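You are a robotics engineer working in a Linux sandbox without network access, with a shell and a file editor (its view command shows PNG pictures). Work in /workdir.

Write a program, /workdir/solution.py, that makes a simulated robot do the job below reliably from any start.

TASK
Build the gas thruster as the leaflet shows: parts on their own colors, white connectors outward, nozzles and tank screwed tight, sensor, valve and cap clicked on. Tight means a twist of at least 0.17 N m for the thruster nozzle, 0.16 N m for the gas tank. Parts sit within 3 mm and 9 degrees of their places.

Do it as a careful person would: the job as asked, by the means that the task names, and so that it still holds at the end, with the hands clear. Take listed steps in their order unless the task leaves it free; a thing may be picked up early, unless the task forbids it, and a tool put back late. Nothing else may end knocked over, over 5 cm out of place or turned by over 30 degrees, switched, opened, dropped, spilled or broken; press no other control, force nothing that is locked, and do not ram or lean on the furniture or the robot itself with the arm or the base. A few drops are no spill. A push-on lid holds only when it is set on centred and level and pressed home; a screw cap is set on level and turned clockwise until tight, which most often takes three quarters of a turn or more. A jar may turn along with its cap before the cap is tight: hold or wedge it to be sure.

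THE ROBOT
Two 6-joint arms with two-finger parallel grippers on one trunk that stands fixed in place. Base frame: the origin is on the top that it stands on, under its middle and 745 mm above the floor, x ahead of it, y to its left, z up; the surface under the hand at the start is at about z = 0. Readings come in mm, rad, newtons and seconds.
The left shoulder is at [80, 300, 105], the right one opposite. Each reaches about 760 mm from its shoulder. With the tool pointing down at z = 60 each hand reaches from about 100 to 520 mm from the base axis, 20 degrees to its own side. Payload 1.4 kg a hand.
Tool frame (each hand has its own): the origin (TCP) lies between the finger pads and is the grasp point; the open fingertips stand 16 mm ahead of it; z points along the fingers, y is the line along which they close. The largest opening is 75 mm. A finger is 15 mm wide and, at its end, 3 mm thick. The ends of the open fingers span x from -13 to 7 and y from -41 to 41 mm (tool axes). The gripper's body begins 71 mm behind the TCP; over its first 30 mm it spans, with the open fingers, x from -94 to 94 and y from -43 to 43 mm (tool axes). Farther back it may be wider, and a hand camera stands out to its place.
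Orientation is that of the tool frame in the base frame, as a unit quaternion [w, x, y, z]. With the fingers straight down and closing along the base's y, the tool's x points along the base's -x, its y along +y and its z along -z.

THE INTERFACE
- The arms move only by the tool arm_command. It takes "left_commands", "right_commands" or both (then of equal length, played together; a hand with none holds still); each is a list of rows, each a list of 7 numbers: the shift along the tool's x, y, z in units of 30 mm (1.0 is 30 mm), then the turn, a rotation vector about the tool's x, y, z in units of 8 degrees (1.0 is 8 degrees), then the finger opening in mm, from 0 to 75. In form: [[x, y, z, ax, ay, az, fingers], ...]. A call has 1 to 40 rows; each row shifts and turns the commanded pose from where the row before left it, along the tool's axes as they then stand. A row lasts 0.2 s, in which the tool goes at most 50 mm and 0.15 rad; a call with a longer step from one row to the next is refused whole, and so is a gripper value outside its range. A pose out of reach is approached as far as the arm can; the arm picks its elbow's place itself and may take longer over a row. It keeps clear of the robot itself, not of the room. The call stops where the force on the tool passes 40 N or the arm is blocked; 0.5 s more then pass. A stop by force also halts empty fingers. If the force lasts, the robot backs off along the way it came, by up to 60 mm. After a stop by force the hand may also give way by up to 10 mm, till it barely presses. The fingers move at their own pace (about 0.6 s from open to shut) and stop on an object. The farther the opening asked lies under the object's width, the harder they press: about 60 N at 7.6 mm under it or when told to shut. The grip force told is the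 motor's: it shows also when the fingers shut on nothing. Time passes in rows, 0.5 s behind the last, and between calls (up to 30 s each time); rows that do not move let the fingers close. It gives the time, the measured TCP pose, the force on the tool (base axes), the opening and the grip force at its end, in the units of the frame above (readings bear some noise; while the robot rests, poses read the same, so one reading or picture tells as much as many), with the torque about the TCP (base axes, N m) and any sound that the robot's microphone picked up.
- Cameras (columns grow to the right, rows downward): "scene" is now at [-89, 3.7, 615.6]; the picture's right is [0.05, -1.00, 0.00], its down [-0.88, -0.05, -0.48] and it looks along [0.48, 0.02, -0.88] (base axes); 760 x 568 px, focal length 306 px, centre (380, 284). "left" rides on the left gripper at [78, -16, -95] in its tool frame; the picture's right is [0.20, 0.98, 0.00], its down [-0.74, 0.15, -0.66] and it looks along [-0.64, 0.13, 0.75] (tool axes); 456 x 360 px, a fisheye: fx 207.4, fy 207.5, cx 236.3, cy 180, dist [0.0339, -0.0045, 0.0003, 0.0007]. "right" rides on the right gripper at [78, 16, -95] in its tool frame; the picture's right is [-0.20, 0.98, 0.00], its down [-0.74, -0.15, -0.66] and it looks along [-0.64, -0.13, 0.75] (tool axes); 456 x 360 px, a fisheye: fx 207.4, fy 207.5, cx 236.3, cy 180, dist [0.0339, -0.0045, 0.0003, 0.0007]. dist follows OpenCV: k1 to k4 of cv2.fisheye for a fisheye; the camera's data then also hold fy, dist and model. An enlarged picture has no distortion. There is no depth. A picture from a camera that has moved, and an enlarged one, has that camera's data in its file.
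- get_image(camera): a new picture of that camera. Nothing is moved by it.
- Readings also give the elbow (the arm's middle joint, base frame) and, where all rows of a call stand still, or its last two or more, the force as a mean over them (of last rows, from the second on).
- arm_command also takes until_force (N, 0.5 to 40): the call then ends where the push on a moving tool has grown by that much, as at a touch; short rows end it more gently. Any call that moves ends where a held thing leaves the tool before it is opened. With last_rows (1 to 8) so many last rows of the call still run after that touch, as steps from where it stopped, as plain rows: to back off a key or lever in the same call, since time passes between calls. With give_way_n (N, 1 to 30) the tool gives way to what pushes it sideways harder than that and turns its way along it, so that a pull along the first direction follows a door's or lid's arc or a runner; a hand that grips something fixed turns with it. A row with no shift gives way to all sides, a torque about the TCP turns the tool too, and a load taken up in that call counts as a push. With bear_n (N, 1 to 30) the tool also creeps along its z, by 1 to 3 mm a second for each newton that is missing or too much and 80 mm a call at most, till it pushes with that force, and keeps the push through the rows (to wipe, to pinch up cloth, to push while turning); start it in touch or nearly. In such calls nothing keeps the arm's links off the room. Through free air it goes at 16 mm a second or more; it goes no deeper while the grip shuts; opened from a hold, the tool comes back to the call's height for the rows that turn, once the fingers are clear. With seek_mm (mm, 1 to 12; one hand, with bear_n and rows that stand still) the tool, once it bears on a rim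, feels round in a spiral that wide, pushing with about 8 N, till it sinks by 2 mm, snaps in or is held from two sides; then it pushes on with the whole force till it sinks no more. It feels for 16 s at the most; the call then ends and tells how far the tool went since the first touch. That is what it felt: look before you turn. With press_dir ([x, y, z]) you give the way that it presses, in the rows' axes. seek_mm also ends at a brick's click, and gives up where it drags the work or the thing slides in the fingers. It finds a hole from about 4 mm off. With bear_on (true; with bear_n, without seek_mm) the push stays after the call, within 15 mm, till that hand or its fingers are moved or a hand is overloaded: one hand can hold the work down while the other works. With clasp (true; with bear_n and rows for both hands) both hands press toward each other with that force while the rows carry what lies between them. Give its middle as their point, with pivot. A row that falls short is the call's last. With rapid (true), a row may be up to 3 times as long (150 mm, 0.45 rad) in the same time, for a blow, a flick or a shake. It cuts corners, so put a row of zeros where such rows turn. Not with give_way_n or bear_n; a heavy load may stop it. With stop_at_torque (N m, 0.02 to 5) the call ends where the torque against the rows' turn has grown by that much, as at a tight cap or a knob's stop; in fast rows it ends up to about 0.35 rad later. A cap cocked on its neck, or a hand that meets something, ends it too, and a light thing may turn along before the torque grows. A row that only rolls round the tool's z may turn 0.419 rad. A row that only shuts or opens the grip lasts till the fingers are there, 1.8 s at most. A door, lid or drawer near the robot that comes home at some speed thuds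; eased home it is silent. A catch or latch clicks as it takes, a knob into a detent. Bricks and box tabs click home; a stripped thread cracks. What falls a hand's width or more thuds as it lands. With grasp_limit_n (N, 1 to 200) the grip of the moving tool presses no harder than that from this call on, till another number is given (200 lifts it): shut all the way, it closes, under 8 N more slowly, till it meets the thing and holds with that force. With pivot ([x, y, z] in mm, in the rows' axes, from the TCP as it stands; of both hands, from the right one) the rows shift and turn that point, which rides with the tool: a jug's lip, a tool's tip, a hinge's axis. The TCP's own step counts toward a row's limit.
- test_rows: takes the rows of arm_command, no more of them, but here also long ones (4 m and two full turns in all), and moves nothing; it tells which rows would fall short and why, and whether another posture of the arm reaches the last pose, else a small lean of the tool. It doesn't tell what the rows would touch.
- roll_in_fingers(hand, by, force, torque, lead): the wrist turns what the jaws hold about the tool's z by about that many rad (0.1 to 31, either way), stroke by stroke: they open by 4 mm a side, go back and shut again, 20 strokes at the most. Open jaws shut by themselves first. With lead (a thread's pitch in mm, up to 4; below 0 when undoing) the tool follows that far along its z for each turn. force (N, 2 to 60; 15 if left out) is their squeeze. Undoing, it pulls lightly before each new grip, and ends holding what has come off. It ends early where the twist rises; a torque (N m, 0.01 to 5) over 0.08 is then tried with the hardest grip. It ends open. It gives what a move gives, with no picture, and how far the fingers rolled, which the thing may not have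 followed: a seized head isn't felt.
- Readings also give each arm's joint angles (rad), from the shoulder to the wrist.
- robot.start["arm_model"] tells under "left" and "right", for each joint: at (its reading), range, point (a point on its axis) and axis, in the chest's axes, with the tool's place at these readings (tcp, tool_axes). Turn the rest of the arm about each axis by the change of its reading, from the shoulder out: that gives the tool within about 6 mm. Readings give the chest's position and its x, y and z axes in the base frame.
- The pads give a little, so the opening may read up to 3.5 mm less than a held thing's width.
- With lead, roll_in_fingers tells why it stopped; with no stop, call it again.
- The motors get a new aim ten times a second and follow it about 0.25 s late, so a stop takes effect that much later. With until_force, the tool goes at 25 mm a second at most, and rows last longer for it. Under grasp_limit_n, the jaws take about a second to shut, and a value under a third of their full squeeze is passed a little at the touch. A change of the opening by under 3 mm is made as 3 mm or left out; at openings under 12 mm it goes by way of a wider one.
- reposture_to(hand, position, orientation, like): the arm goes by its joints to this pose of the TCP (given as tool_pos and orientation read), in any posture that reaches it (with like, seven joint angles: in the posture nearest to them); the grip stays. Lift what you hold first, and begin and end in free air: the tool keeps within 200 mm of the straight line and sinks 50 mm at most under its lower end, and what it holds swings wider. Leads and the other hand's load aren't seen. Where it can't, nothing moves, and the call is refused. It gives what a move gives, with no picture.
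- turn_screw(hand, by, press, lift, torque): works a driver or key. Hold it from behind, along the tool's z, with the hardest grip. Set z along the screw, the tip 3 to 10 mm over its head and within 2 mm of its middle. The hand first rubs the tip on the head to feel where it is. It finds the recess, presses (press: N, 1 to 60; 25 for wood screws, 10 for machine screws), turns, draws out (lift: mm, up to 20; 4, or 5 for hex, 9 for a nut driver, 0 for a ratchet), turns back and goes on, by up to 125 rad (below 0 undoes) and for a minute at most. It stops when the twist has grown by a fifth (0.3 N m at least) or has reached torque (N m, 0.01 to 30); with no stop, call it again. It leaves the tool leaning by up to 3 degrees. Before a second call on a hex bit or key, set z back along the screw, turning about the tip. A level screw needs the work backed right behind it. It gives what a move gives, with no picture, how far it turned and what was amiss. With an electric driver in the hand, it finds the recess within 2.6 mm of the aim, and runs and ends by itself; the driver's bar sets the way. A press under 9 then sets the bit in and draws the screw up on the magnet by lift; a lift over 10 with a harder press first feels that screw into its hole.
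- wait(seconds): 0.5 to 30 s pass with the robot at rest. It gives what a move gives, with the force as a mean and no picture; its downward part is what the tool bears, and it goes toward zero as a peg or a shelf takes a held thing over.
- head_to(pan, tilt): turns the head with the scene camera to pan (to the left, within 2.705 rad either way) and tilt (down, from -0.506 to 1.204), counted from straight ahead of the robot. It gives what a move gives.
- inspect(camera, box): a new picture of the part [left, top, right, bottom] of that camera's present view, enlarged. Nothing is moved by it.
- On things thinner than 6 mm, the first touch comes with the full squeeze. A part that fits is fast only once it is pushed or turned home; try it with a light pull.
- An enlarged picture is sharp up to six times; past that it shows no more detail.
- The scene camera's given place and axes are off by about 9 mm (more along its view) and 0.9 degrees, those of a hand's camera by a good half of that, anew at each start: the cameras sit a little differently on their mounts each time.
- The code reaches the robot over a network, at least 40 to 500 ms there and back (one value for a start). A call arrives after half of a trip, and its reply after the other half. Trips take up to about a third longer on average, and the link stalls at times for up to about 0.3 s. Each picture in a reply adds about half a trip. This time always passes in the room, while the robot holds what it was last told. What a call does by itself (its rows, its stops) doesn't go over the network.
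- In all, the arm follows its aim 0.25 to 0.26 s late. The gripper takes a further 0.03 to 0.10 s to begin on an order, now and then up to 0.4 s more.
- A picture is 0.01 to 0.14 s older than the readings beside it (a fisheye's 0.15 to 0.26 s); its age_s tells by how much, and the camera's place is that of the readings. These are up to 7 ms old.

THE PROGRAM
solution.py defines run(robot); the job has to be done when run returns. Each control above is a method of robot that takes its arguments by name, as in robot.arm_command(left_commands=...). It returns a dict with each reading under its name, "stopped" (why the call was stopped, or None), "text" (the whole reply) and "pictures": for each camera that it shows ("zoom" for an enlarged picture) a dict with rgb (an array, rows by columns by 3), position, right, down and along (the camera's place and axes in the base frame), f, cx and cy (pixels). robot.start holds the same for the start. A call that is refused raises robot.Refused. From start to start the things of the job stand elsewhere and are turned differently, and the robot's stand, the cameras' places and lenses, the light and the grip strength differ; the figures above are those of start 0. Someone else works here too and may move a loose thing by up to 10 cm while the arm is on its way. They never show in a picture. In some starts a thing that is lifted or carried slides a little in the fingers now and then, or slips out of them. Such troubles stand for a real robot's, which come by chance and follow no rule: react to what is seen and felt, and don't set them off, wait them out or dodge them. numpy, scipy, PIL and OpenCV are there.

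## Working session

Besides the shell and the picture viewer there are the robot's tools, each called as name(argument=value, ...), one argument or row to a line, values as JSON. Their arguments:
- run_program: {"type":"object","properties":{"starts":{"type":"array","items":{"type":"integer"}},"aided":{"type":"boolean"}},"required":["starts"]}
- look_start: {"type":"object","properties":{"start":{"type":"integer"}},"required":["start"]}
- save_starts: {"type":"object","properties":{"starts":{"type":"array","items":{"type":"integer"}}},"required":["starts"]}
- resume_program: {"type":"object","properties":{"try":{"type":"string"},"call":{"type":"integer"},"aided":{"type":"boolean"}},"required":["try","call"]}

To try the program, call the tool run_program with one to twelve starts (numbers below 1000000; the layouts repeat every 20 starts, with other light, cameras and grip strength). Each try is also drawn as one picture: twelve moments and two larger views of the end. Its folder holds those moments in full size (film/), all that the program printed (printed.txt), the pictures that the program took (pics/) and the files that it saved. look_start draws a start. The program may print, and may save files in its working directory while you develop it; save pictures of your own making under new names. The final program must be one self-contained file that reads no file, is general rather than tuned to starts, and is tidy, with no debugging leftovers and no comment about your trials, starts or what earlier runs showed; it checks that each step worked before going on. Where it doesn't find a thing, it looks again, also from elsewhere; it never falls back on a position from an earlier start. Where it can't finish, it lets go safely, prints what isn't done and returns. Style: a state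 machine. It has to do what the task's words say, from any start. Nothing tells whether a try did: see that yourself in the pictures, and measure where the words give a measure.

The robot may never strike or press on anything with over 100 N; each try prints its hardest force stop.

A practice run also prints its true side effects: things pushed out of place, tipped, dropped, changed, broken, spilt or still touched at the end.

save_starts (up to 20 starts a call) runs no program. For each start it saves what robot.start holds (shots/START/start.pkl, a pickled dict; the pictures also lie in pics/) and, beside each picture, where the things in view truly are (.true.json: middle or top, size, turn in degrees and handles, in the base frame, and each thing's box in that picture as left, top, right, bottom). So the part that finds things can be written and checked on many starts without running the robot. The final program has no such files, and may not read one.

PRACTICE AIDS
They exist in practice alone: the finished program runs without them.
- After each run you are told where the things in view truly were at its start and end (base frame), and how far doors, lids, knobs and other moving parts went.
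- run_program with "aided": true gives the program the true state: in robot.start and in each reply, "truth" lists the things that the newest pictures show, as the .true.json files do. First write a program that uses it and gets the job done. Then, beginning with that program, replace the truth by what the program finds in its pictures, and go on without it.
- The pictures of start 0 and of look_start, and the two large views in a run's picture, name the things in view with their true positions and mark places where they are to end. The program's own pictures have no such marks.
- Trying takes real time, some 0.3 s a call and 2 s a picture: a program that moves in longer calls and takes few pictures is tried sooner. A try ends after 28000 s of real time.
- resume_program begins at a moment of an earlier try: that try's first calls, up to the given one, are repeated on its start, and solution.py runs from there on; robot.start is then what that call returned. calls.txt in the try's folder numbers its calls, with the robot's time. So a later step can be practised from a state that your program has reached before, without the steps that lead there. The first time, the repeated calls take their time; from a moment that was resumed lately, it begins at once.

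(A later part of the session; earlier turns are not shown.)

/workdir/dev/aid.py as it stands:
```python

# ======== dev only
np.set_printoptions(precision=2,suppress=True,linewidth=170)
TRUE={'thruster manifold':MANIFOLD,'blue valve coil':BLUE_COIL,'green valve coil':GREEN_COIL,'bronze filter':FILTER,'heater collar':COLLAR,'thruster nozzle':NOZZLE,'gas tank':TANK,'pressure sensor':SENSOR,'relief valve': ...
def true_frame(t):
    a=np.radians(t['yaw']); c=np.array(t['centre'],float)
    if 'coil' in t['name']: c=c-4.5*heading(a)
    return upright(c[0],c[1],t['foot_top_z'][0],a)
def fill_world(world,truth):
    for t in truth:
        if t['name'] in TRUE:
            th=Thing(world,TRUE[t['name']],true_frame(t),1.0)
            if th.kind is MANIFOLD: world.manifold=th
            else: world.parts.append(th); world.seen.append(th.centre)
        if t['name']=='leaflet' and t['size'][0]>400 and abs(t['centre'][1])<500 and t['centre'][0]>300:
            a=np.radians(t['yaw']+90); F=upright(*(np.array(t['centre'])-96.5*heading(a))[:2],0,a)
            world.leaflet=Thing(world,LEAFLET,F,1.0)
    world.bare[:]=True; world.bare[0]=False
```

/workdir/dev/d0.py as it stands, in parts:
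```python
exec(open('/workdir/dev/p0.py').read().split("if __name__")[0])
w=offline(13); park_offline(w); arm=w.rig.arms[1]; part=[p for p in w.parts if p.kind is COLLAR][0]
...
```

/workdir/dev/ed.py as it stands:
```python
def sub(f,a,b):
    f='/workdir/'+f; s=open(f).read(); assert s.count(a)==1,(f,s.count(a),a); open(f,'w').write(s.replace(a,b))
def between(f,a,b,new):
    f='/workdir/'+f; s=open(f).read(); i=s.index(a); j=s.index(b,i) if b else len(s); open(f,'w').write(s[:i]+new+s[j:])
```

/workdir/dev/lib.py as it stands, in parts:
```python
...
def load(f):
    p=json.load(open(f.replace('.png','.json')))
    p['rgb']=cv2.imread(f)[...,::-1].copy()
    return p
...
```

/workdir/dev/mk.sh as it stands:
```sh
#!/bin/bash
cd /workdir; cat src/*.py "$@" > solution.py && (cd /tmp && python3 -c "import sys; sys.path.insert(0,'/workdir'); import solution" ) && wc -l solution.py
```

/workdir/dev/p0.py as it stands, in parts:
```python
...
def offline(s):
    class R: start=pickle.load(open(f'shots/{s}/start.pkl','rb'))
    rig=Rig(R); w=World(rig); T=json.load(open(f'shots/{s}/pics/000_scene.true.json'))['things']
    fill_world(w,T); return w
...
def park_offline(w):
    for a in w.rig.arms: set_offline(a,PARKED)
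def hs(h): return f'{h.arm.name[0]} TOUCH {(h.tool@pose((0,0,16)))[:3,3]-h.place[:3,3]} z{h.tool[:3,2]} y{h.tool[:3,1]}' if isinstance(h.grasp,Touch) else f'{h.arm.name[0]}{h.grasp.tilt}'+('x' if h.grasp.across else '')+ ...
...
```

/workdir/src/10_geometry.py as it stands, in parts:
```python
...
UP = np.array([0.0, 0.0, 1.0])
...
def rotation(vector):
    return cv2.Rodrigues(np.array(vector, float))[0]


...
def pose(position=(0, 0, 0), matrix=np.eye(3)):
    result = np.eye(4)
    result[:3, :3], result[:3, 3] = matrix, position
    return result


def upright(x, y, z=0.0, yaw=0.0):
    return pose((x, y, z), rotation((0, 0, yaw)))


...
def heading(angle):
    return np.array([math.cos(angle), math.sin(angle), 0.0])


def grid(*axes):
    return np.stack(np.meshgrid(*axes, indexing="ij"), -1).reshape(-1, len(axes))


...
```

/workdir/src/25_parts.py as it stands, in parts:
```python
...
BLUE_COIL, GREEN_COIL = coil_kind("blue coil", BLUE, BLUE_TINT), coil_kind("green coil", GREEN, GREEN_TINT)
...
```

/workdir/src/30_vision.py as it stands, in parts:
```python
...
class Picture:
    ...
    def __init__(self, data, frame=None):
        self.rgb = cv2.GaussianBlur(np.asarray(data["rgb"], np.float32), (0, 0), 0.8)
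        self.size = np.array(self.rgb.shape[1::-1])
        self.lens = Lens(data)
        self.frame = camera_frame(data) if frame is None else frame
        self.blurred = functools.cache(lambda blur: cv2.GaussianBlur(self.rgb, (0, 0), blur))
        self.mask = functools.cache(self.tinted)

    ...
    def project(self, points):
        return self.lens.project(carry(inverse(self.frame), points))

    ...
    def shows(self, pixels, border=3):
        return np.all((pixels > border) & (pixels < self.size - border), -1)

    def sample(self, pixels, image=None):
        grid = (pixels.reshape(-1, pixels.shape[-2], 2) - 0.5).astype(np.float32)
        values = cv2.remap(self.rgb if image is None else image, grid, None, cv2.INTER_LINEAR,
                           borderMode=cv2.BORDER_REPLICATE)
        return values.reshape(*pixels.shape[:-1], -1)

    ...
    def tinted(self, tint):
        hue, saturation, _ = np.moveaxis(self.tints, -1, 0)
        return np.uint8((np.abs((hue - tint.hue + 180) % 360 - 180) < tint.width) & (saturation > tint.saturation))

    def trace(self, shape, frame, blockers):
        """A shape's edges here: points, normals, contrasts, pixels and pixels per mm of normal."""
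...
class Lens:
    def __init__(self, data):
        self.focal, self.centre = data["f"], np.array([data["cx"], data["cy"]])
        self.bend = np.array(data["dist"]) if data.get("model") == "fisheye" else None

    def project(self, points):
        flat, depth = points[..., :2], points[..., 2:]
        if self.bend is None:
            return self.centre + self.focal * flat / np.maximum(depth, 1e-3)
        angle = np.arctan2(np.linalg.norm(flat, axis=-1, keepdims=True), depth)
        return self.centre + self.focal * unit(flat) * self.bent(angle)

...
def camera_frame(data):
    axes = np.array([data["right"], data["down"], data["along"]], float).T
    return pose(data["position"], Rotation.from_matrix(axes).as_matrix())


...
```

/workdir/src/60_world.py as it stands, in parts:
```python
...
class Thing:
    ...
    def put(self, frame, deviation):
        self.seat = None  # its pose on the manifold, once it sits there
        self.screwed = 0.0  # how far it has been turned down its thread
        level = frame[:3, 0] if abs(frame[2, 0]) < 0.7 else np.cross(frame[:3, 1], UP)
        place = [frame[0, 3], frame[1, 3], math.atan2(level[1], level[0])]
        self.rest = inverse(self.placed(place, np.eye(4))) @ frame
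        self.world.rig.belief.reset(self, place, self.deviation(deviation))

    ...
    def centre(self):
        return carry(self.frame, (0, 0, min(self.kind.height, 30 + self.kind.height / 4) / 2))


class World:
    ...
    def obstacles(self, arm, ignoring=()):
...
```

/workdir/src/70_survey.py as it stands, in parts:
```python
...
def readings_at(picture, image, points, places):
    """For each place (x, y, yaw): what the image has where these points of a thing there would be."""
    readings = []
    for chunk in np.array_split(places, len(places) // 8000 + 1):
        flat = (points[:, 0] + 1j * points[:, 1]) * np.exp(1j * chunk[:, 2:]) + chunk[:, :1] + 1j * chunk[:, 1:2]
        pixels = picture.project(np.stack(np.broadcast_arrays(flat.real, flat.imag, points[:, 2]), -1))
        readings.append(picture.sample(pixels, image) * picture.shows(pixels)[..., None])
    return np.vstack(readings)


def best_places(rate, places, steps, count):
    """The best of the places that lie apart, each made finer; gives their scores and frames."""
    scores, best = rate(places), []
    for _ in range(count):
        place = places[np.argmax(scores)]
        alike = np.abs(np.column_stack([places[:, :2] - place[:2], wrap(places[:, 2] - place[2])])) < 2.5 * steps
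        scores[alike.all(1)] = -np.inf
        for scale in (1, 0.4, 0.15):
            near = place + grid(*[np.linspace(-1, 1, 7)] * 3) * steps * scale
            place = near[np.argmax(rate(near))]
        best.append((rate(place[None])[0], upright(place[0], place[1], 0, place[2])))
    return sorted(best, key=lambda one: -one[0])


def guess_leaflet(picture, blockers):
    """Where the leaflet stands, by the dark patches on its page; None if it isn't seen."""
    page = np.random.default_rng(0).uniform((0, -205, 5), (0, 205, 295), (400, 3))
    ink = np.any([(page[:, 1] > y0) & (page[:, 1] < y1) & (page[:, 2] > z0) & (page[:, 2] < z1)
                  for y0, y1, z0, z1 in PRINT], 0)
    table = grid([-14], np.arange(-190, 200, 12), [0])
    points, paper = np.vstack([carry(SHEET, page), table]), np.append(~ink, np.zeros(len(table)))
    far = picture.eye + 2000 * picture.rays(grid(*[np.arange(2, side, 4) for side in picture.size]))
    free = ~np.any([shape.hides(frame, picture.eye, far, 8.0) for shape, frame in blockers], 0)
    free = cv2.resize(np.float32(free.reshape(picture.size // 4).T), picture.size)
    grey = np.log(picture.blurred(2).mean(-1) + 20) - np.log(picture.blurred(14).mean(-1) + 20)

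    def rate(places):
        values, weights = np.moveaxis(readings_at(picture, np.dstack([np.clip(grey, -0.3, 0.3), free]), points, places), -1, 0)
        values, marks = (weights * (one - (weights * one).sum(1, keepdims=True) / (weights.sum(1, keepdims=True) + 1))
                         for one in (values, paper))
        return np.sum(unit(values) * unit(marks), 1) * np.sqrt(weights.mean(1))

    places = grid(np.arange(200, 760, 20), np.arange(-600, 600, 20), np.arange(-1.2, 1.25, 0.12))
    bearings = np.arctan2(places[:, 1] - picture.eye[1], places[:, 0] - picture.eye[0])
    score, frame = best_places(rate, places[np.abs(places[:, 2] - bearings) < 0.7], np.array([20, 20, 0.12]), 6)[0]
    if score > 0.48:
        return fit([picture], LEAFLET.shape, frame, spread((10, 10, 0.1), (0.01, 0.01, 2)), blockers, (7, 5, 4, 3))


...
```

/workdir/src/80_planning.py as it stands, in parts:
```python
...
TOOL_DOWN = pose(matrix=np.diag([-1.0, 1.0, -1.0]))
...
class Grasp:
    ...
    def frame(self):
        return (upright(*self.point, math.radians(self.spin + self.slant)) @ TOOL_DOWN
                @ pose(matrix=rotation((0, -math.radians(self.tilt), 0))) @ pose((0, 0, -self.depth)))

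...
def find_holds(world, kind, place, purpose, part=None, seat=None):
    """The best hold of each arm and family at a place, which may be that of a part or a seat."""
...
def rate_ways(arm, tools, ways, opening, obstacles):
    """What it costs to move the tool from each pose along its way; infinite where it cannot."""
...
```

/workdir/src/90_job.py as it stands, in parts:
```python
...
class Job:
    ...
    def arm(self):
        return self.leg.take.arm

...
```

```bash
cd /workdir; ls runs/ | tail -14; for s in 65 68 69 71 74 77 79; do ls runs/026_start$s 2>/dev/null | head -3; tail -2 runs/026_start$s/log.txt 2>/dev/null| cut -c1-200; done; grep -n "plan_leg\|TROUBLE\|found\|FAILED" runs/026_start70/log.txt | cut -c1-230 | head -30
```

```text
024_start58
025_start50
026_start60
026_start61
026_start65
026_start68
026_start69
026_start70
026_start71
026_start73
026_start74
026_start75
026_start77
026_start79
log.txt
o_0001.jpg
o_0003.jpg
[7 0s]   found scene cap(425,-305) m0.91 green coil(440,-377) m0.87 sensor(497,-197) m0.78 tank(343,-368) m0.74
[8 0s]   found scene filter(259,-1) m0.83 valve(301,129) m0.73 -filter
log.txt
o_0001.jpg
o_0003.jpg
[8 0s]   found scene green coil(455,-104) m0.84 sensor(377,-55) m0.77 valve(313,71) m0.68 -green coil
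[9 0s]   found scene filter(469,-219) m0.89 nozzle(537,-260) m0.75 collar(674,-311) m0.59 -filter -nozzle -collar
log.txt
o_0001.jpg
o_0003.jpg
[7 0s]   found scene nozzle(649,-280) m0.76
[8 0s]   found scene blue coil(236,-144) m0.95 blue coil(78,-108) m0.89 -blue coil -blue coil
log.txt
o_0001.jpg
o_0003.jpg
[9 0s]   found scene filter(77,-113) m0.63 -filter
[10 0s]   found scene valve(153,179) m0.69 -valve
log.txt
o_0001.jpg
o_0003.jpg
[11 0s]   found scene nozzle(168,240) m0.78
[12 0s]   found scene nozzle(168,240) m0.78 -nozzle
log.txt
o_0001.jpg
o_0003.jpg
[29 31s] check r manifold s0.91 n384 moved [4.   0.74 0.15] local [-0.05 -0.02  0.03 -0.04  0.08 -0.01]
[32 37s] check r manifold s0.88 n360 moved [1.41 0.92 0.1 ] local [ 0.07  0.06  0.05  0.03  0.02 -0.01]
log.txt
o_0001.jpg
o_0003.jpg
[8 0s]   found scene nozzle(526,-145) m0.72 -nozzle
[10 0s]   found scene filter(104,-53) m0.79 valve(73,-129) m0.52
5:[4 0s]   found scene green coil(84,-70) m0.98 nozzle(209,-82) m0.90 nozzle(241,7) m0.77 tank(112,30) m0.51
6:[5 0s]   found scene blue coil(391,270) m0.99 sensor(456,146) m0.91 nozzle(437,310) m0.90 nozzle(504,265) m0.89 nozzle(241,7) m0.80 green coil(336,321) m0.79 cap(384,151) m0.68 filter(443,389) m0.68 -nozzle
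7:[7 0s]   found scene nozzle(209,-82) m0.93 -nozzle
8:[8 0s]   found scene sensor(456,146) m0.94 valve(617,245) m0.71 cap(384,151) m0.69 blue coil(621,153) m0.48 -sensor -cap
9:[10 0s]   found scene valve(617,245) m0.72 filter(444,389) m0.70 blue coil(621,153) m0.52 -filter -valve -blue coil
10:[11 0s]   found scene collar(5,-114) m0.92
13:[44 55s] plan_leg 1.3s blue coil l tilt0 lev20 spin0 at[392. 270.] c1.2 -> l tilt0 lev20 spin0 at[288. 237.] c2.3 SEAT
25:[70 106s] plan_leg 1.2s blue coil l tilt0 lev20 spin0 at[409. 259.] c1.2 -> l tilt0 lev20 spin0 at[305. 227.] c2.3 SEAT
46:[103 166s] plan_leg 1.0s green coil l tilt9 lev20 spin180 at[ 96. -76.] c2.0 -> l tilt9 lev20 spin180 at[167. 164.] c3.0 SEAT
65:[131 223s] plan_leg 0.4s green coil l tilt-9 lev20 spin180 slant at[355. 310.] c5.0 -> l tilt-9 lev20 spin180 at[185. 250.] c3.6 SEAT
86:[167 285s] plan_leg 8.1s blue coil l TOUCH [645.54 131.7   26.  ] z[ 0.57 -0.41 -0.71] y[-0.57  0.41 -0.71] at[637. 137.] -> l TOUCH [558.93 181.7   26.  ] z[ 0.57 -0.41 -0.71] y[-0.57  0.41 -0.71] at[550. 187.] STOP
90:[178 315s] TROUBLE the blue coil had to be drawn over the table
94:[183 323s]   found scene blue coil(637,136) m0.51
95:[190 323s]   found scene tank(126,23) m0.51 -tank
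96:[195 323s]   found scene collar(17,-120) m0.94 -collar
99:[223 400s] plan_leg 7.8s blue coil l TOUCH [645.28 131.56  26.  ] z[ 0.57 -0.41 -0.71] y[-0.57  0.41 -0.71] at[637. 136.] -> l TOUCH [558.67 181.56  26.  ] z[ 0.57 -0.41 -0.71] y[-0.57  0.41 -0.71] at[550. 186.] STOP
103:[230 427s] TROUBLE the blue coil had to be drawn over the table
107:[235 435s]   found scene blue coil(637,136) m0.52
108:[236 435s]   found scene nozzle(255,-3) m0.80 -nozzle
111:[270 503s] plan_leg 8.6s blue coil l TOUCH [645.06 131.38  26.  ] z[ 0.57 -0.41 -0.71] y[-0.57  0.41 -0.71] at[637. 136.] -> l TOUCH [558.46 181.38  26.  ] z[ 0.57 -0.41 -0.71] y[-0.57  0.41 -0.71] at[550. 186.] STOP
115:[283 537s] TROUBLE the blue coil had to be drawn over the table
119:[288 545s]   found scene blue coil(637,136) m0.52
120:[289 545s]   found scene nozzle(255,-3) m0.81 -nozzle
121:[300 545s]   found scene collar(17,-120) m0.94 -collar
124:[328 626s] plan_leg 10.5s blue coil l TOUCH [645.57 131.27  26.  ] z[ 0.57 -0.41 -0.71] y[-0.57  0.41 -0.71] at[637. 136.] -> l TOUCH [558.97 181.27  26.  ] z[ 0.57 -0.41 -0.71] y[-0.57  0.41 -0.71] at[551. 186.] STOP
128:[340 662s] TROUBLE the blue coil had to be drawn over the table
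132:[345 669s]   found scene blue coil(638,136) m0.48
133:[350 669s]   found scene tank(126,23) m0.51 -tank
134:[354 669s]   found scene collar(17,-120) m0.94 -collar
137:[384 750s] plan_leg 10.2s blue coil l TOUCH [634.63 141.69  26.  ] z[ 0.57 -0.41 -0.71] y[-0.57  0.41 -0.71] at[638. 136.] -> l TOUCH [584.63 228.29  26.  ] z[ 0.57 -0.41 -0.71] y[-0.57  0.41 -0.71] at[588. 222.] STOP
```

```bash
cd /workdir && free -m; cat /sys/fs/cgroup/memory.max /sys/fs/cgroup/memory.peak 2>/dev/null; cat /sys/fs/cgroup/memory.events 2>/dev/null; ls -la --time-style=full-iso runs/026_start{65,68,69,71,74,77,79}/log.txt | cut -c24-100; ls runs/026_start65 | tail -5; cat runs/026_start65/printed.txt 2>/dev/null | tail -3; df -h /workdir | tail -1; du -sh runs; cat dev/s4.py | head -40
```

```text
               total        used        free      shared  buff/cache   available
Mem:            3984         283        3764          13         121        3700
Swap:              0           0           0
t  471 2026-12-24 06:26:01.120127360 +0000 runs/026_start65/log.txt
t  677 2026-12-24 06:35:57.736152525 +0000 runs/026_start68/log.txt
t  694 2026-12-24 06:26:01.460127375 +0000 runs/026_start69/log.txt
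t  780 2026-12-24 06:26:03.504127461 +0000 runs/026_start71/log.txt
t  730 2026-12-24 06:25:03.044124911 +0000 runs/026_start74/log.txt
t 1113 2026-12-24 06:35:56.940152491 +0000 runs/026_start77/log.txt
t  578 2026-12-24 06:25:38.740126416 +0000 runs/026_start79/log.txt
t_0005.json
t_0006.json
t_0007.json
t_0008.json
t_0009.json
/dev/vda        252G  4.6G   77G   6% /
3.0G	runs
exec(open('/workdir/dev/lib.py').read()); exec(open('/workdir/dev/aid.py').read())
import time
def set_offline(a,q):
    T=a.chain.forward(q)[0]; x,y,z,ww=Rotation.from_matrix(T[:3,:3]).as_quat()
    a.rig.readings={**a.rig.readings,a.name+'_tool_pos':T[:3,3],a.name+'_orientation':[ww,x,y,z],a.name+'_joint angles':np.insert(q,2,0)}
class Fake:
    """Replays recorded tiles as a mosaic."""
    class Refused(Exception): pass
    def __init__(s,R): s.R=R; s.start=R['start']; s.n=0
    def use(s,v):
        s.v=s.R['views'][v]; W=s.v['whole']['pictures']['scene']; s.big=cv2.resize(np.uint8(W['rgb']),None,fx=4,fy=4,interpolation=cv2.INTER_CUBIC)
        for t in s.v['tiles']:
            z=t['pictures']['zoom']; x=int(round(W['cx']*4-z['cx'])); y=int(round(W['cy']*4-z['cy'])); s.big[y:y+568,x:x+760]=z['rgb']
    def get_image(s,camera): return s.v['whole']
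    def inspect(s,camera,box):
        s.n+=1; W=s.v['whole']['pictures']['scene']; k=760/(box[2]-box[0]); h=int(round((box[3]-box[1])*k))
        im=cv2.resize(s.big[box[1]*4:box[3]*4,box[0]*4:box[2]*4],(760,h),interpolation=cv2.INTER_CUBIC)
        return {'pictures':{'zoom':{**W,'rgb':im,'f':W['f']*k,'cx':(W['cx']-box[0])*k,'cy':(W['cy']-box[1])*k}}}
ims=[]
for d in sorted(glob.glob('runs/022_*'))[int(sys.argv[1])::2]:
    R=pickle.load(open(d+'/rec.pkl','rb')); F=Fake(R); w=World(Rig(F)); t0=time.time()
    T=[t for t in {(t['name'],tuple(t['centre'])):t for t in R['start']['truth']+[t for v in R['views'] for t in v['whole']['truth']]}.values() if t['name'] in TRUE]
    M=true_frame([t for t in T if t['name']=='thruster manifold'][0]); side=w.rig.arms[0 if M[1,3]>0 else 1]; ns=[]
    for v,sw in enumerate((0,1.5)):
        F.use(v)
        for a in w.rig.arms:
            q=np.array([0,-.4,1.9,1.2,math.pi/2,0]); q[0]=np.sign(a.chain.foot[1])*a.chain.axes[0,2]*(sw if a is side else 0); set_offline(a,q)
        if not w.leaflet: find_leaflet(w)
        if not w.manifold:
            if not find_manifold(w): print('no manifold',v); continue
            unseen=within_range(w,CELLS)
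        n=F.n
        for _ in sweep(w,w.rig.head,unseen,w.manifold.centre): pass
        ns.append(F.n-n)
        if v==0:
            p=w.rig.head.whole(); im=np.uint8(p.rgb).copy(); u=p.project(CELLS); rng=within_range(w,CELLS)
            for i in np.flatnonzero(rng&p.shows(u)): cv2.circle(im,tuple(np.int32(u[i])),1,(255,0,0) if unseen[i] else (0,255,0) if w.bare[i] else (255,255,0),-1)
            ims.append(im)
    C=M@inverse(w.manifold.frame)
    err=[]; left=list(w.parts)
```

```bash
cd /workdir && cat src/30_vision.py
```

```text
# ---------------------------------------------------------------- vision

class Picture:
    """A picture with its camera; the frame's axes are right, down and along the view."""

    def __init__(self, data, frame=None):
        self.rgb = cv2.GaussianBlur(np.asarray(data["rgb"], np.float32), (0, 0), 0.8)
        self.size = np.array(self.rgb.shape[1::-1])
        self.lens = Lens(data)
        self.frame = camera_frame(data) if frame is None else frame
        self.blurred = functools.cache(lambda blur: cv2.GaussianBlur(self.rgb, (0, 0), blur))
        self.mask = functools.cache(self.tinted)

    @property
    def eye(self):
        return self.frame[:3, 3]

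    def project(self, points):
        return self.lens.project(carry(inverse(self.frame), points))

    def rays(self, pixels):
        return self.lens.rays(pixels) @ self.frame[:3, :3].T

    def on_level(self, pixels, height):
        rays = self.rays(pixels)
        return self.eye + rays * (height - self.eye[2]) / np.minimum(rays[..., 2:], -1e-3)

    def shows(self, pixels, border=3):
        return np.all((pixels > border) & (pixels < self.size - border), -1)

    def sample(self, pixels, image=None):
        grid = (pixels.reshape(-1, pixels.shape[-2], 2) - 0.5).astype(np.float32)
        values = cv2.remap(self.rgb if image is None else image, grid, None, cv2.INTER_LINEAR,
                           borderMode=cv2.BORDER_REPLICATE)
        return values.reshape(*pixels.shape[:-1], -1)

    def tints(self):
        """Hue, saturation and value against the colour of the surroundings."""
        ground = cv2.medianBlur(np.uint8(cv2.resize(self.rgb, None, fx=0.125, fy=0.125)), 21)
        ground = cv2.resize(cv2.blur(np.float32(ground), (5, 5)), self.size) + 4
        return cv2.cvtColor((self.rgb + 4) / ground, cv2.COLOR_RGB2HSV)

    def tinted(self, tint):
        hue, saturation, _ = np.moveaxis(self.tints, -1, 0)
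        return np.uint8((np.abs((hue - tint.hue + 180) % 360 - 180) < tint.width) & (saturation > tint.saturation))

    def trace(self, shape, frame, blockers):
        """A shape's edges here: points, normals, contrasts, pixels and pixels per mm of normal."""
        points, normals, contrasts = shape.edges(frame, self.eye, blockers)
        pixels = self.project(points)
        steps = (self.project(points + 0.1 * normals) - pixels) / 0.1
        keep = self.shows(pixels)
        return points[keep], normals[keep], contrasts[keep], pixels[keep], steps[keep]


class Lens:
    def __init__(self, data):
        self.focal, self.centre = data["f"], np.array([data["cx"], data["cy"]])
        self.bend = np.array(data["dist"]) if data.get("model") == "fisheye" else None

    def project(self, points):
        flat, depth = points[..., :2], points[..., 2:]
        if self.bend is None:
            return self.centre + self.focal * flat / np.maximum(depth, 1e-3)
        angle = np.arctan2(np.linalg.norm(flat, axis=-1, keepdims=True), depth)
        return self.centre + self.focal * unit(flat) * self.bent(angle)

    def bent(self, angle):
        return angle * np.polyval([*self.bend[::-1], 1], angle ** 2)

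    def rays(self, pixels):
        flat = (np.asarray(pixels, float) - self.centre) / self.focal
        if self.bend is None:
            return unit(np.concatenate([flat, np.ones_like(flat[..., :1])], -1))
        angles = np.linspace(0, 1.7, 200)
        angle = np.interp(np.linalg.norm(flat, axis=-1, keepdims=True), self.bent(angles), angles)
        return np.concatenate([unit(flat) * np.sin(angle), np.cos(angle)], -1)


def camera_frame(data):
    axes = np.array([data["right"], data["down"], data["along"]], float).T
    return pose(data["position"], Rotation.from_matrix(axes).as_matrix())


def edge_strength(slopes, levels, contrasts):
    """How well colour slopes across edges agree with their contrasts, relative to the light."""
    signed = -np.sum(slopes * contrasts, -1)
    strength = np.where(contrasts.any(-1), signed, 0.55 * np.linalg.norm(slopes, axis=-1))
    return strength / (levels + 40)


def search(picture, shape, frame, radius, blockers=(), blur=2.0):
    """Slide the shape over the level it stands on, by up to radius; gives best pose and score."""
    points, _, contrasts, pixels, steps = picture.trace(shape, frame, blockers)
    if len(points) < 12:
        return frame, 0.0
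    pick = np.linspace(0, len(points) - 1, min(len(points), 160)).astype(int)
    points, contrasts, across = points[pick], contrasts[pick], unit(steps[pick])
    spacing = max(blur / np.median(np.linalg.norm(steps, axis=1)), radius / 30)
    blur = max(blur, 0.6 * spacing * np.median(np.linalg.norm(steps, axis=1)))
    ticks = np.arange(-radius, radius + spacing, spacing)
    shifts = np.array([(x, y, 0) for x in ticks for y in ticks if math.hypot(x, y) <= radius])
    image = picture.blurred(round(2 * blur) / 2)
    pixels = picture.project(points + shifts[:, None])
    outer, inner = (picture.sample(pixels + s * blur * across, image) for s in (1, -1))
    strength = edge_strength(outer - inner, (outer + inner).mean(-1) / 2, contrasts)
    scores = np.mean(np.tanh(np.maximum(strength, 0) / 0.15) * picture.shows(pixels), 1)
    return shifted(frame, shifts[np.argmax(scores)]), float(scores.max())


def find_edges(picture, pixels, across, contrasts, window):
    """For each edge sample: how many pixels off the nearest clear edge lies, and its strength."""
    offsets = np.arange(-window - 3, window + 3.1, 0.5)
    lines = pixels[:, None] + offsets[:, None] * across[:, None]
    sideways = (across[:, ::-1] * (-1.5, 1.5))[:, None]
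    colours = sum(picture.sample(lines + k * sideways) for k in (-1, 0, 1)) / 3
    slopes = 2 * gaussian_filter1d(colours, 1.5, axis=1, order=1)
    strength = edge_strength(slopes, colours.mean((1, 2))[:, None], contrasts[:, None])[:, 5:-5]
    offsets, rows = offsets[5:-5], np.arange(len(pixels))
    before, here, after = strength[:, :-2], strength[:, 1:-1], strength[:, 2:]
    peaks = np.where((here >= before) & (here > after), here, 0)
    best = np.argmax(np.sqrt(np.maximum(peaks, 0)) * np.exp(-0.8 * (offsets[1:-1] / window) ** 2), 1)
    before, here, after = before[rows, best], here[rows, best], after[rows, best]
    fine = 0.25 * (before - after) / np.minimum(before - 2 * here + after, -1e-9)
    return offsets[best + 1] + np.clip(fine, -0.5, 0.5), peaks[rows, best]


@dataclass
class Fit:
    frame: np.ndarray
    information: np.ndarray
    support: float  # the share of the edge samples that are found
    count: int  # how many those are

    @property
    def evidence(self):
        """The samples found beyond those that chance would give."""
        return self.count * (1 - 0.3 / max(self.support, 0.01))


def fit(pictures, shape, frame, deviation, blockers=(), windows=(10, 7, 5, 3, 3), prior=None):
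    """Settle a shape's edges on those of the pictures; deviation is that of the prior pose."""
    prior = frame if prior is None else prior
    stiffness = np.diag(1 / deviation ** 2)
    for window in windows:
        gains, offsets, trust = [], [], []
        for picture in pictures:
            points, normals, contrasts, pixels, steps = picture.trace(shape, frame, blockers)
            if len(points) == 0:
                continue
            offset, strength = find_edges(picture, pixels, unit(steps), contrasts, window)
            lever = np.hstack([normals, np.cross(points - frame[:3, 3], normals)])
            gains.append(lever * np.linalg.norm(steps, axis=1)[:, None])
            offsets.append(offset)
            trust.append(np.clip((strength - 0.008) / 0.025, 0, 1))
        if not gains:
            return Fit(frame, np.zeros((6, 6)), 0.0, 0)
        gains, offsets, trust = np.vstack(gains), np.concatenate(offsets), np.concatenate(trust)
        pull, twist = stiffness @ difference(prior, frame), np.zeros(6)
        for scale in np.geomspace(window, max(0.25 * window, 0.9), 8):
            weights = trust / (1 + ((offsets - gains @ twist) / scale) ** 2) ** 2
            weighted = gains.T * weights / EDGE_NOISE ** 2
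            twist = np.linalg.solve(weighted @ gains + stiffness, weighted @ offsets + pull)
        frame = nudged(frame, twist)
    agree = trust * (np.abs(offsets - gains @ twist) < 1.2)
    return Fit(frame, weighted @ gains, float(agree.mean()), int(agree.sum()))


EDGE_NOISE = 1.5  # pixels, allowing for neighbouring samples erring alike
```

```bash
cd /workdir && python3 - <<'E'
exec(open('/workdir/dev/ed.py').read())
f='src/30_vision.py'
sub(f,'''        self.blurred = functools.cache(lambda blur: cv2.GaussianBlur(self.rgb, (0, 0), blur))
        self.mask = functools.cache(self.tinted)
''','''        self.blurs, self.masks = {}, {}
''')
sub(f,'''    def __init__(self, data, frame=None):''','''    def __init__(self, data):''')
sub(f,'''        self.lens = Lens(data)
        self.frame = camera_frame(data) if frame is None else frame
''','''        self.lens, self.frame = Lens(data), camera_frame(data)
''')
between(f,'    def tinted(self','    def trace(self','''    def mask(self, tint):
        if tint not in self.masks:
            hue, saturation, _ = np.moveaxis(self.tints, -1, 0)
            near = np.abs((hue - tint.hue + 180) % 360 - 180) < tint.width
            self.masks[tint] = np.uint8(near & (saturation > tint.saturation))
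        return self.masks[tint]

    def blurred(self, blur):
        if blur not in self.blurs:
            self.blurs[blur] = cv2.GaussianBlur(self.rgb, (0, 0), blur)
        return self.blurs[blur]

''')
f='src/70_survey.py'
between(f,'    readings = []\n','def best_places','''    flat = (points[:, 0] + 1j * points[:, 1]) * np.exp(1j * places[:, 2:]) + places[:, :1] + 1j * places[:, 1:2]
    pixels = picture.project(np.stack(np.broadcast_arrays(flat.real, flat.imag, points[:, 2]), -1))
    return picture.sample(pixels, image) * picture.shows(pixels)[..., None]


''')
sub(f,'''    scores, best = rate(places), []
''','''    scores, best = np.concatenate([rate(chunk) for chunk in np.array_split(places, len(places) // 400 + 1)]), []
''')
sub(f,'''
    def rate(places):
        values, weights = np.moveaxis(readings_at(picture, np.dstack([np.clip(grey, -0.3, 0.3), free]), points, places), -1, 0)
''','''    layers = np.dstack([np.clip(grey, -0.3, 0.3), free])

    def rate(places):
        values, weights = np.moveaxis(readings_at(picture, layers, points, places), -1, 0)
''')
E
grep -n "Picture(" src/* dev/lib.py | head; dev/mk.sh; python3 dev/mem.py | uniq; sed -n 84,94p runs/026_start70/log.txt | cut -c1-200; ls runs/026_start70/pics | sed -n '/^017/p' | head; cat dev/mont.py
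```

```text
src/50_robot.py:53:        picture = Picture(data)
2499 solution.py
import peak 83 MB now 84
loaded peak 155 MB now 155
leaflet peak 300 MB now 159
manifold peak 300 MB now 166
tile peak 300 MB now 203
tile peak 300 MB now 209
tile peak 300 MB now 210
tile peak 300 MB now 211
plan peak 300 MB now 212
stops peak 300 MB now 215
views peak 300 MB now 215
[166 281s] == TAKE_STOCK
[167 285s] == CHOOSE
[167 285s] plan_leg 8.1s blue coil l TOUCH [645.54 131.7   26.  ] z[ 0.57 -0.41 -0.71] y[-0.57  0.41 -0.71] at[637. 137.] -> l TOUCH [558.93 181.7   26.  ] z[ 0.57 -0.41 -0.71] y[-0.57  0.41 -0.71] at
[167 285s] == FETCH
[170 298s] check l blue coil s0.89 n127 moved [-1.77 -1.31 -0.26] local [ 0.16 -0.08 -0.43 -0.36  0.4  -0.16]
[177 307s] == DRAW_CLEAR
[178 315s] TROUBLE the blue coil had to be drawn over the table
[178 315s] == RECOVER
[181 320s] == TAKE_STOCK
[182 323s] == SEARCH
[183 323s]   found scene blue coil(637,136) m0.51
017_zoom.json
017_zoom.png
import sys,glob
from PIL import Image, ImageDraw
def mont(fs,out,cols=4,size=456):
    rows=(len(fs)+cols-1)//cols
    W=Image.new('RGB',(size*cols,size*rows))
    for k,f in enumerate(fs):
        im=Image.open(f).convert('RGB'); s=size/max(im.size); im=im.resize((int(im.width*s),int(im.height*s)),Image.LANCZOS)
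        ImageDraw.Draw(im).text((3,3),'/'.join(f.split('/')[-1:]),fill=(255,0,255))
        W.paste(im,((k%cols)*size,(k//cols)*size))
    W.save(out)
if __name__=='__main__':
    mont(sys.argv[3:],'/workdir/pics/a.png',int(sys.argv[1]),int(sys.argv[2]))
```

```bash
cd /workdir && python3 - <<'E'
exec(open('/workdir/dev/ed.py').read())
f='src/70_survey.py'
sub(f,"np.arange(2, side, 4) for side","np.arange(4, side, 8) for side")
sub(f,"free.reshape(picture.size // 4)","free.reshape(picture.size // 8)")
E
dev/mk.sh; python3 dev/mem.py | uniq | sed -n 3,4p; python3 dev/p0.py 10; python3 dev/mont.py 2 600 runs/026_start70/pics/000_scene.png runs/026_start70/o_0170.jpg; ls runs/026_start70/pics | head -4; ls runs/026_start70/film
```

```text
2499 solution.py
leaflet peak 200 MB now 172
manifold peak 200 MB now 180
10 11s bl:l0(3) gr:l9(6) gr:l-9s(10) bl:l45t>SET[430. 210.](21) bl:l0(4) no:l0/210(5) no:l0/210(5) no:l0/165(5) no:l-9/60(10) ca:l0(4) se:l0(5) va:l27(8) fi:l0(2) ta:l0/195(4) co:l9(4)
000_left.json
000_left.png
000_right.json
000_right.png
00_0s.png
01_41s.png
02_123s.png
03_196s.png
04_315s.png
05_490s.png
06_762s.png
07_944s.png
08_1186s.png
09_1465s.png
10_2029s.png
11_2298s.png
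```

View /workdir/pics/a.png

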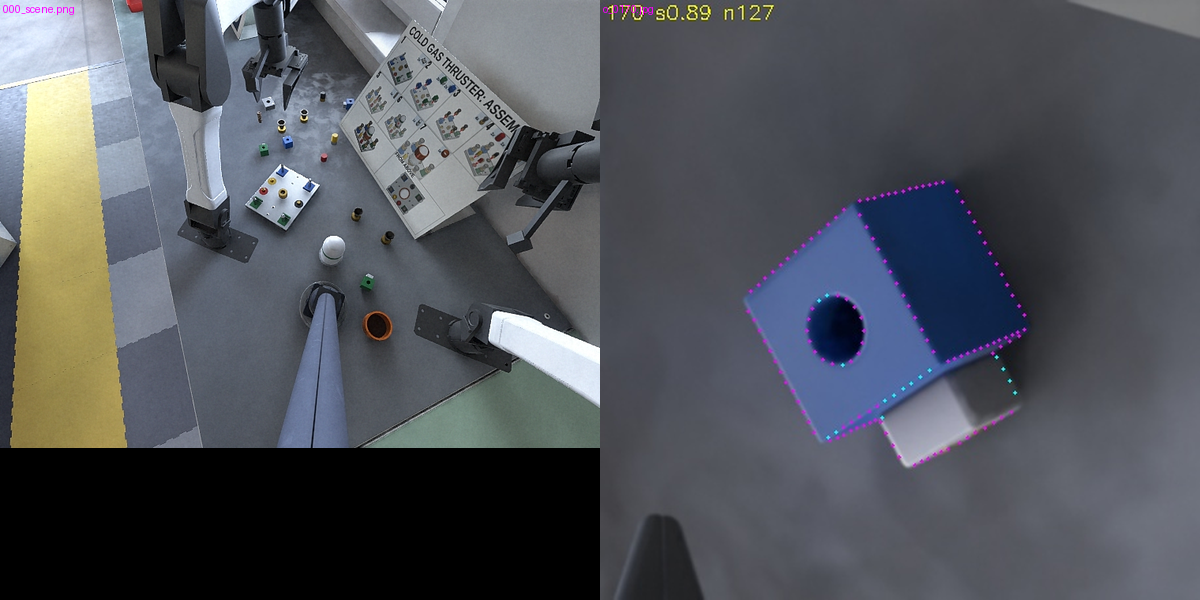

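```bash
cd /workdir && grep "plan_leg.*TOUCH" runs/026_start70/log.txt | cut -c1-125 | sed -n '5,16p'; grep -A3 "plan_leg.*TOUCH" runs/026_start73/log.txt | grep -v "==" | cut -c1-130;  grep "found" runs/026_start73/log.txt | grep -o "\(collar\|green coil\)([0-9,-]*)[A-Z ]*" | tr '\n' ' '; python3 - <<'E'
import json,glob
for f in sorted(glob.glob('runs/026_start70/t_*.json')):
    for t in json.load(open(f)):
        if t['name']=='blue valve coil' and t['centre'][0]>550:
            k=(tuple(t['centre']),t['yaw'])
            if k!=globals().get('last'): print(f[-9:-5],k)
            last=k
E
```

```text
[384 750s] plan_leg 10.2s blue coil l TOUCH [634.63 141.69  26.  ] z[ 0.57 -0.41 -0.71] y[-0.57  0.41 -0.71] at[638. 136.] ->
[436 880s] plan_leg 13.4s blue coil l TOUCH [634.7  141.16  26.  ] z[ 0.57 -0.42 -0.71] y[-0.57  0.42 -0.71] at[638. 135.] ->
[494 1023s] plan_leg 13.7s blue coil l TOUCH [634.32 141.44  26.  ] z[ 0.57 -0.42 -0.71] y[-0.57  0.42 -0.71] at[638. 135.] -
[554 1161s] plan_leg 12.6s blue coil l TOUCH [635.45 139.87  26.  ] z[ 0.57 -0.42 -0.71] y[-0.57  0.42 -0.71] at[639. 134.] -
[611 1298s] plan_leg 12.8s blue coil l TOUCH [636.3  137.82  26.  ] z[ 0.57 -0.42 -0.71] y[-0.57  0.42 -0.71] at[640. 132.] -
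[669 1436s] plan_leg 14.1s blue coil l TOUCH [637.63 139.46  26.  ] z[ 0.57 -0.42 -0.71] y[-0.57  0.42 -0.71] at[641. 133.] -
[723 1572s] plan_leg 14.7s blue coil l TOUCH [637.16 140.92  26.  ] z[ 0.57 -0.41 -0.71] y[-0.57  0.41 -0.71] at[641. 135.] -
[781 1715s] plan_leg 14.1s blue coil l TOUCH [638.01 140.24  26.  ] z[ 0.57 -0.42 -0.71] y[-0.57  0.42 -0.71] at[641. 134.] -
[840 1852s] plan_leg 14.0s blue coil l TOUCH [639.38 139.03  26.  ] z[ 0.57 -0.42 -0.71] y[-0.57  0.42 -0.71] at[643. 133.] -
[898 1987s] plan_leg 16.6s blue coil l TOUCH [639.53 139.21  26.  ] z[ 0.57 -0.42 -0.71] y[-0.57  0.42 -0.71] at[643. 133.] -
[957 2122s] plan_leg 13.1s blue coil l TOUCH [639.63 139.14  26.  ] z[ 0.57 -0.42 -0.71] y[-0.57  0.42 -0.71] at[643. 133.] -
[1013 2249s] plan_leg 14.8s blue coil l TOUCH [639.67 138.95  26.  ] z[ 0.57 -0.42 -0.71] y[-0.57  0.42 -0.71] at[643. 133.] 
[24 29s] plan_leg 1.6s collar r TOUCH [ 766.44 -236.06   30.  ] z[ 0.8   0.39 -0.45] y[0.41 0.2  0.89] at[ 778. -229.] -> r TOUCH 
[27 37s] check r manifold s0.87 n361 moved [2.18 0.65 0.05] local [-0.04  0.04  0.08  0.01  0.11 -0.03]
[30 46s] check r manifold s0.96 n406 moved [5.14 0.52 0.21] local [-0.   -0.1   0.07 -0.04  0.09 -0.01]
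--
[50 80s] plan_leg 1.3s collar r TOUCH [ 773.63 -233.54   30.  ] z[ 0.8   0.39 -0.45] y[0.41 0.2  0.89] at[ 785. -227.] -> r TOUCH 
[53 89s] check r collar s0.98 n284 moved [-1.18 -0.32 -0.  ] local [ 0.81 -0.11 -0.92  0.12  0.13  0.04]
--
[68 119s] plan_leg 1.8s green coil r TOUCH [ 765.31 -428.6    26.  ] z[ 0.8  -0.15 -0.59] y[-0.58  0.11 -0.81] at[ 748. -429.] -> 
[71 129s] check r green coil s0.90 n134 moved [-0.21  2.26  0.24] local [ 0.97  0.59 -1.08  0.31  0.24  0.13]
--
[83 155s] plan_leg 1.3s collar r TOUCH [ 762.63 -236.91   58.  ] z[ 0.74  0.33 -0.59] y[-0.54 -0.24 -0.81] at[ 731. -259.] -> r TO
[86 170s] check r collar s0.96 n186 moved [-0.72  1.19  0.79] local [ 0.32  0.78 -0.95 -0.01 -0.02  0.74]
collar(778,-229)  green coil(536,-408)  green coil(536,-408)  green coil(740,-431)  green coil(545,-407)  collar(741,-250) LYING  green coil(545,-407)  green coil(643,-426)  green coil(545,-407)  collar(653,-298) LYING  collar(653,-298) LYING  0001 ((626.0, 140.0, 12.0), 111.0)
0288 ((626.0, 140.0, 12.0), 110.0)
0345 ((628.0, 140.0, 12.0), 110.0)
0396 ((628.0, 139.0, 12.0), 110.0)
0453 ((628.0, 140.0, 12.0), 110.0)
0512 ((629.0, 138.0, 12.0), 109.0)
0570 ((630.0, 136.0, 12.0), 109.0)
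0628 ((631.0, 138.0, 12.0), 110.0)
0683 ((631.0, 139.0, 12.0), 109.0)
0740 ((631.0, 138.0, 12.0), 110.0)
0799 ((633.0, 137.0, 12.0), 112.0)
0972 ((633.0, 137.0, 12.0), 113.0)
```

```bash
cd /workdir && cat > dev/d1.py <<'E'
exec(open('/workdir/dev/p0.py').read().split("if __name__")[0])
for sh in (0,6,12):
    w=offline(10); park_offline(w); arm=w.rig.arms[0]; part=[p for p in w.parts if p.kind is BLUE_COIL and p.centre[0]>550][0]
    w.leaflet.put(w.leaflet.frame@pose((0,sh,0)),1)
    print('leaflet shift',sh,[(hs(h),h.grasp.spin+h.grasp.slant,round(h.cost,1)) for h in find_holds(w,part.kind,part.frame,'take',part).values()])
    ob=w.obstacles(arm,[part]); bearing=math.atan2(*(part.centre-arm.chain.foot)[1::-1])
    for ang in range(90,271,30):
        d=heading(np.radians(ang)); ch=grid(np.radians((0,25,36,45,54,63)),np.radians((-90,-45,0,45,90)),(-.7,-.35,0,.35,.7))
        tools=np.array([upright(*(part.centre-18.2*d)[:2],10,bearing+t)@TOOL_DOWN@pose(matrix=rotation((0,-l,0)))@upright(0,0,-16,r) for l,r,t in ch])
        ways=25*UP-40*tools[:,:3,2]
        c=np.maximum(*(rate_ways(arm,tools,way,0,ob) for way in (ways,0*ways+100*d)))
        print('  ',ang,[(tuple(np.degrees(ch[i]).round().astype(int).tolist()),round(c[i],1)) for i in np.argsort(c)[:3] if np.isfinite(c[i])])
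E
python3 dev/d1.py | sed 's/np.float64//g'
```

```text
leaflet shift 0 [('l45t', 180, (7.4)), ('l45t', 180, (7.9))]
   90 []
   120 [((45, -45, -40), (1.7))]
   150 [((45, -45, -20), (1.2)), ((45, -90, -40), (2.0)), ((36, -45, -20), (2.0))]
   180 []
   210 []
   240 []
   270 []
leaflet shift 6 []
   90 []
   120 [((45, -45, -40), (2.0))]
   150 [((45, -90, -40), (2.1)), ((45, -45, -40), (2.3)), ((45, -45, -20), (2.6))]
   180 []
   210 []
   240 []
   270 []
leaflet shift 12 []
   90 []
   120 [((45, -45, -40), (3.0))]
   150 [((45, -45, -40), (2.4)), ((45, -90, -40), (2.9)), ((54, -45, -40), (4.2))]
   180 []
   210 []
   240 []
   270 []
```

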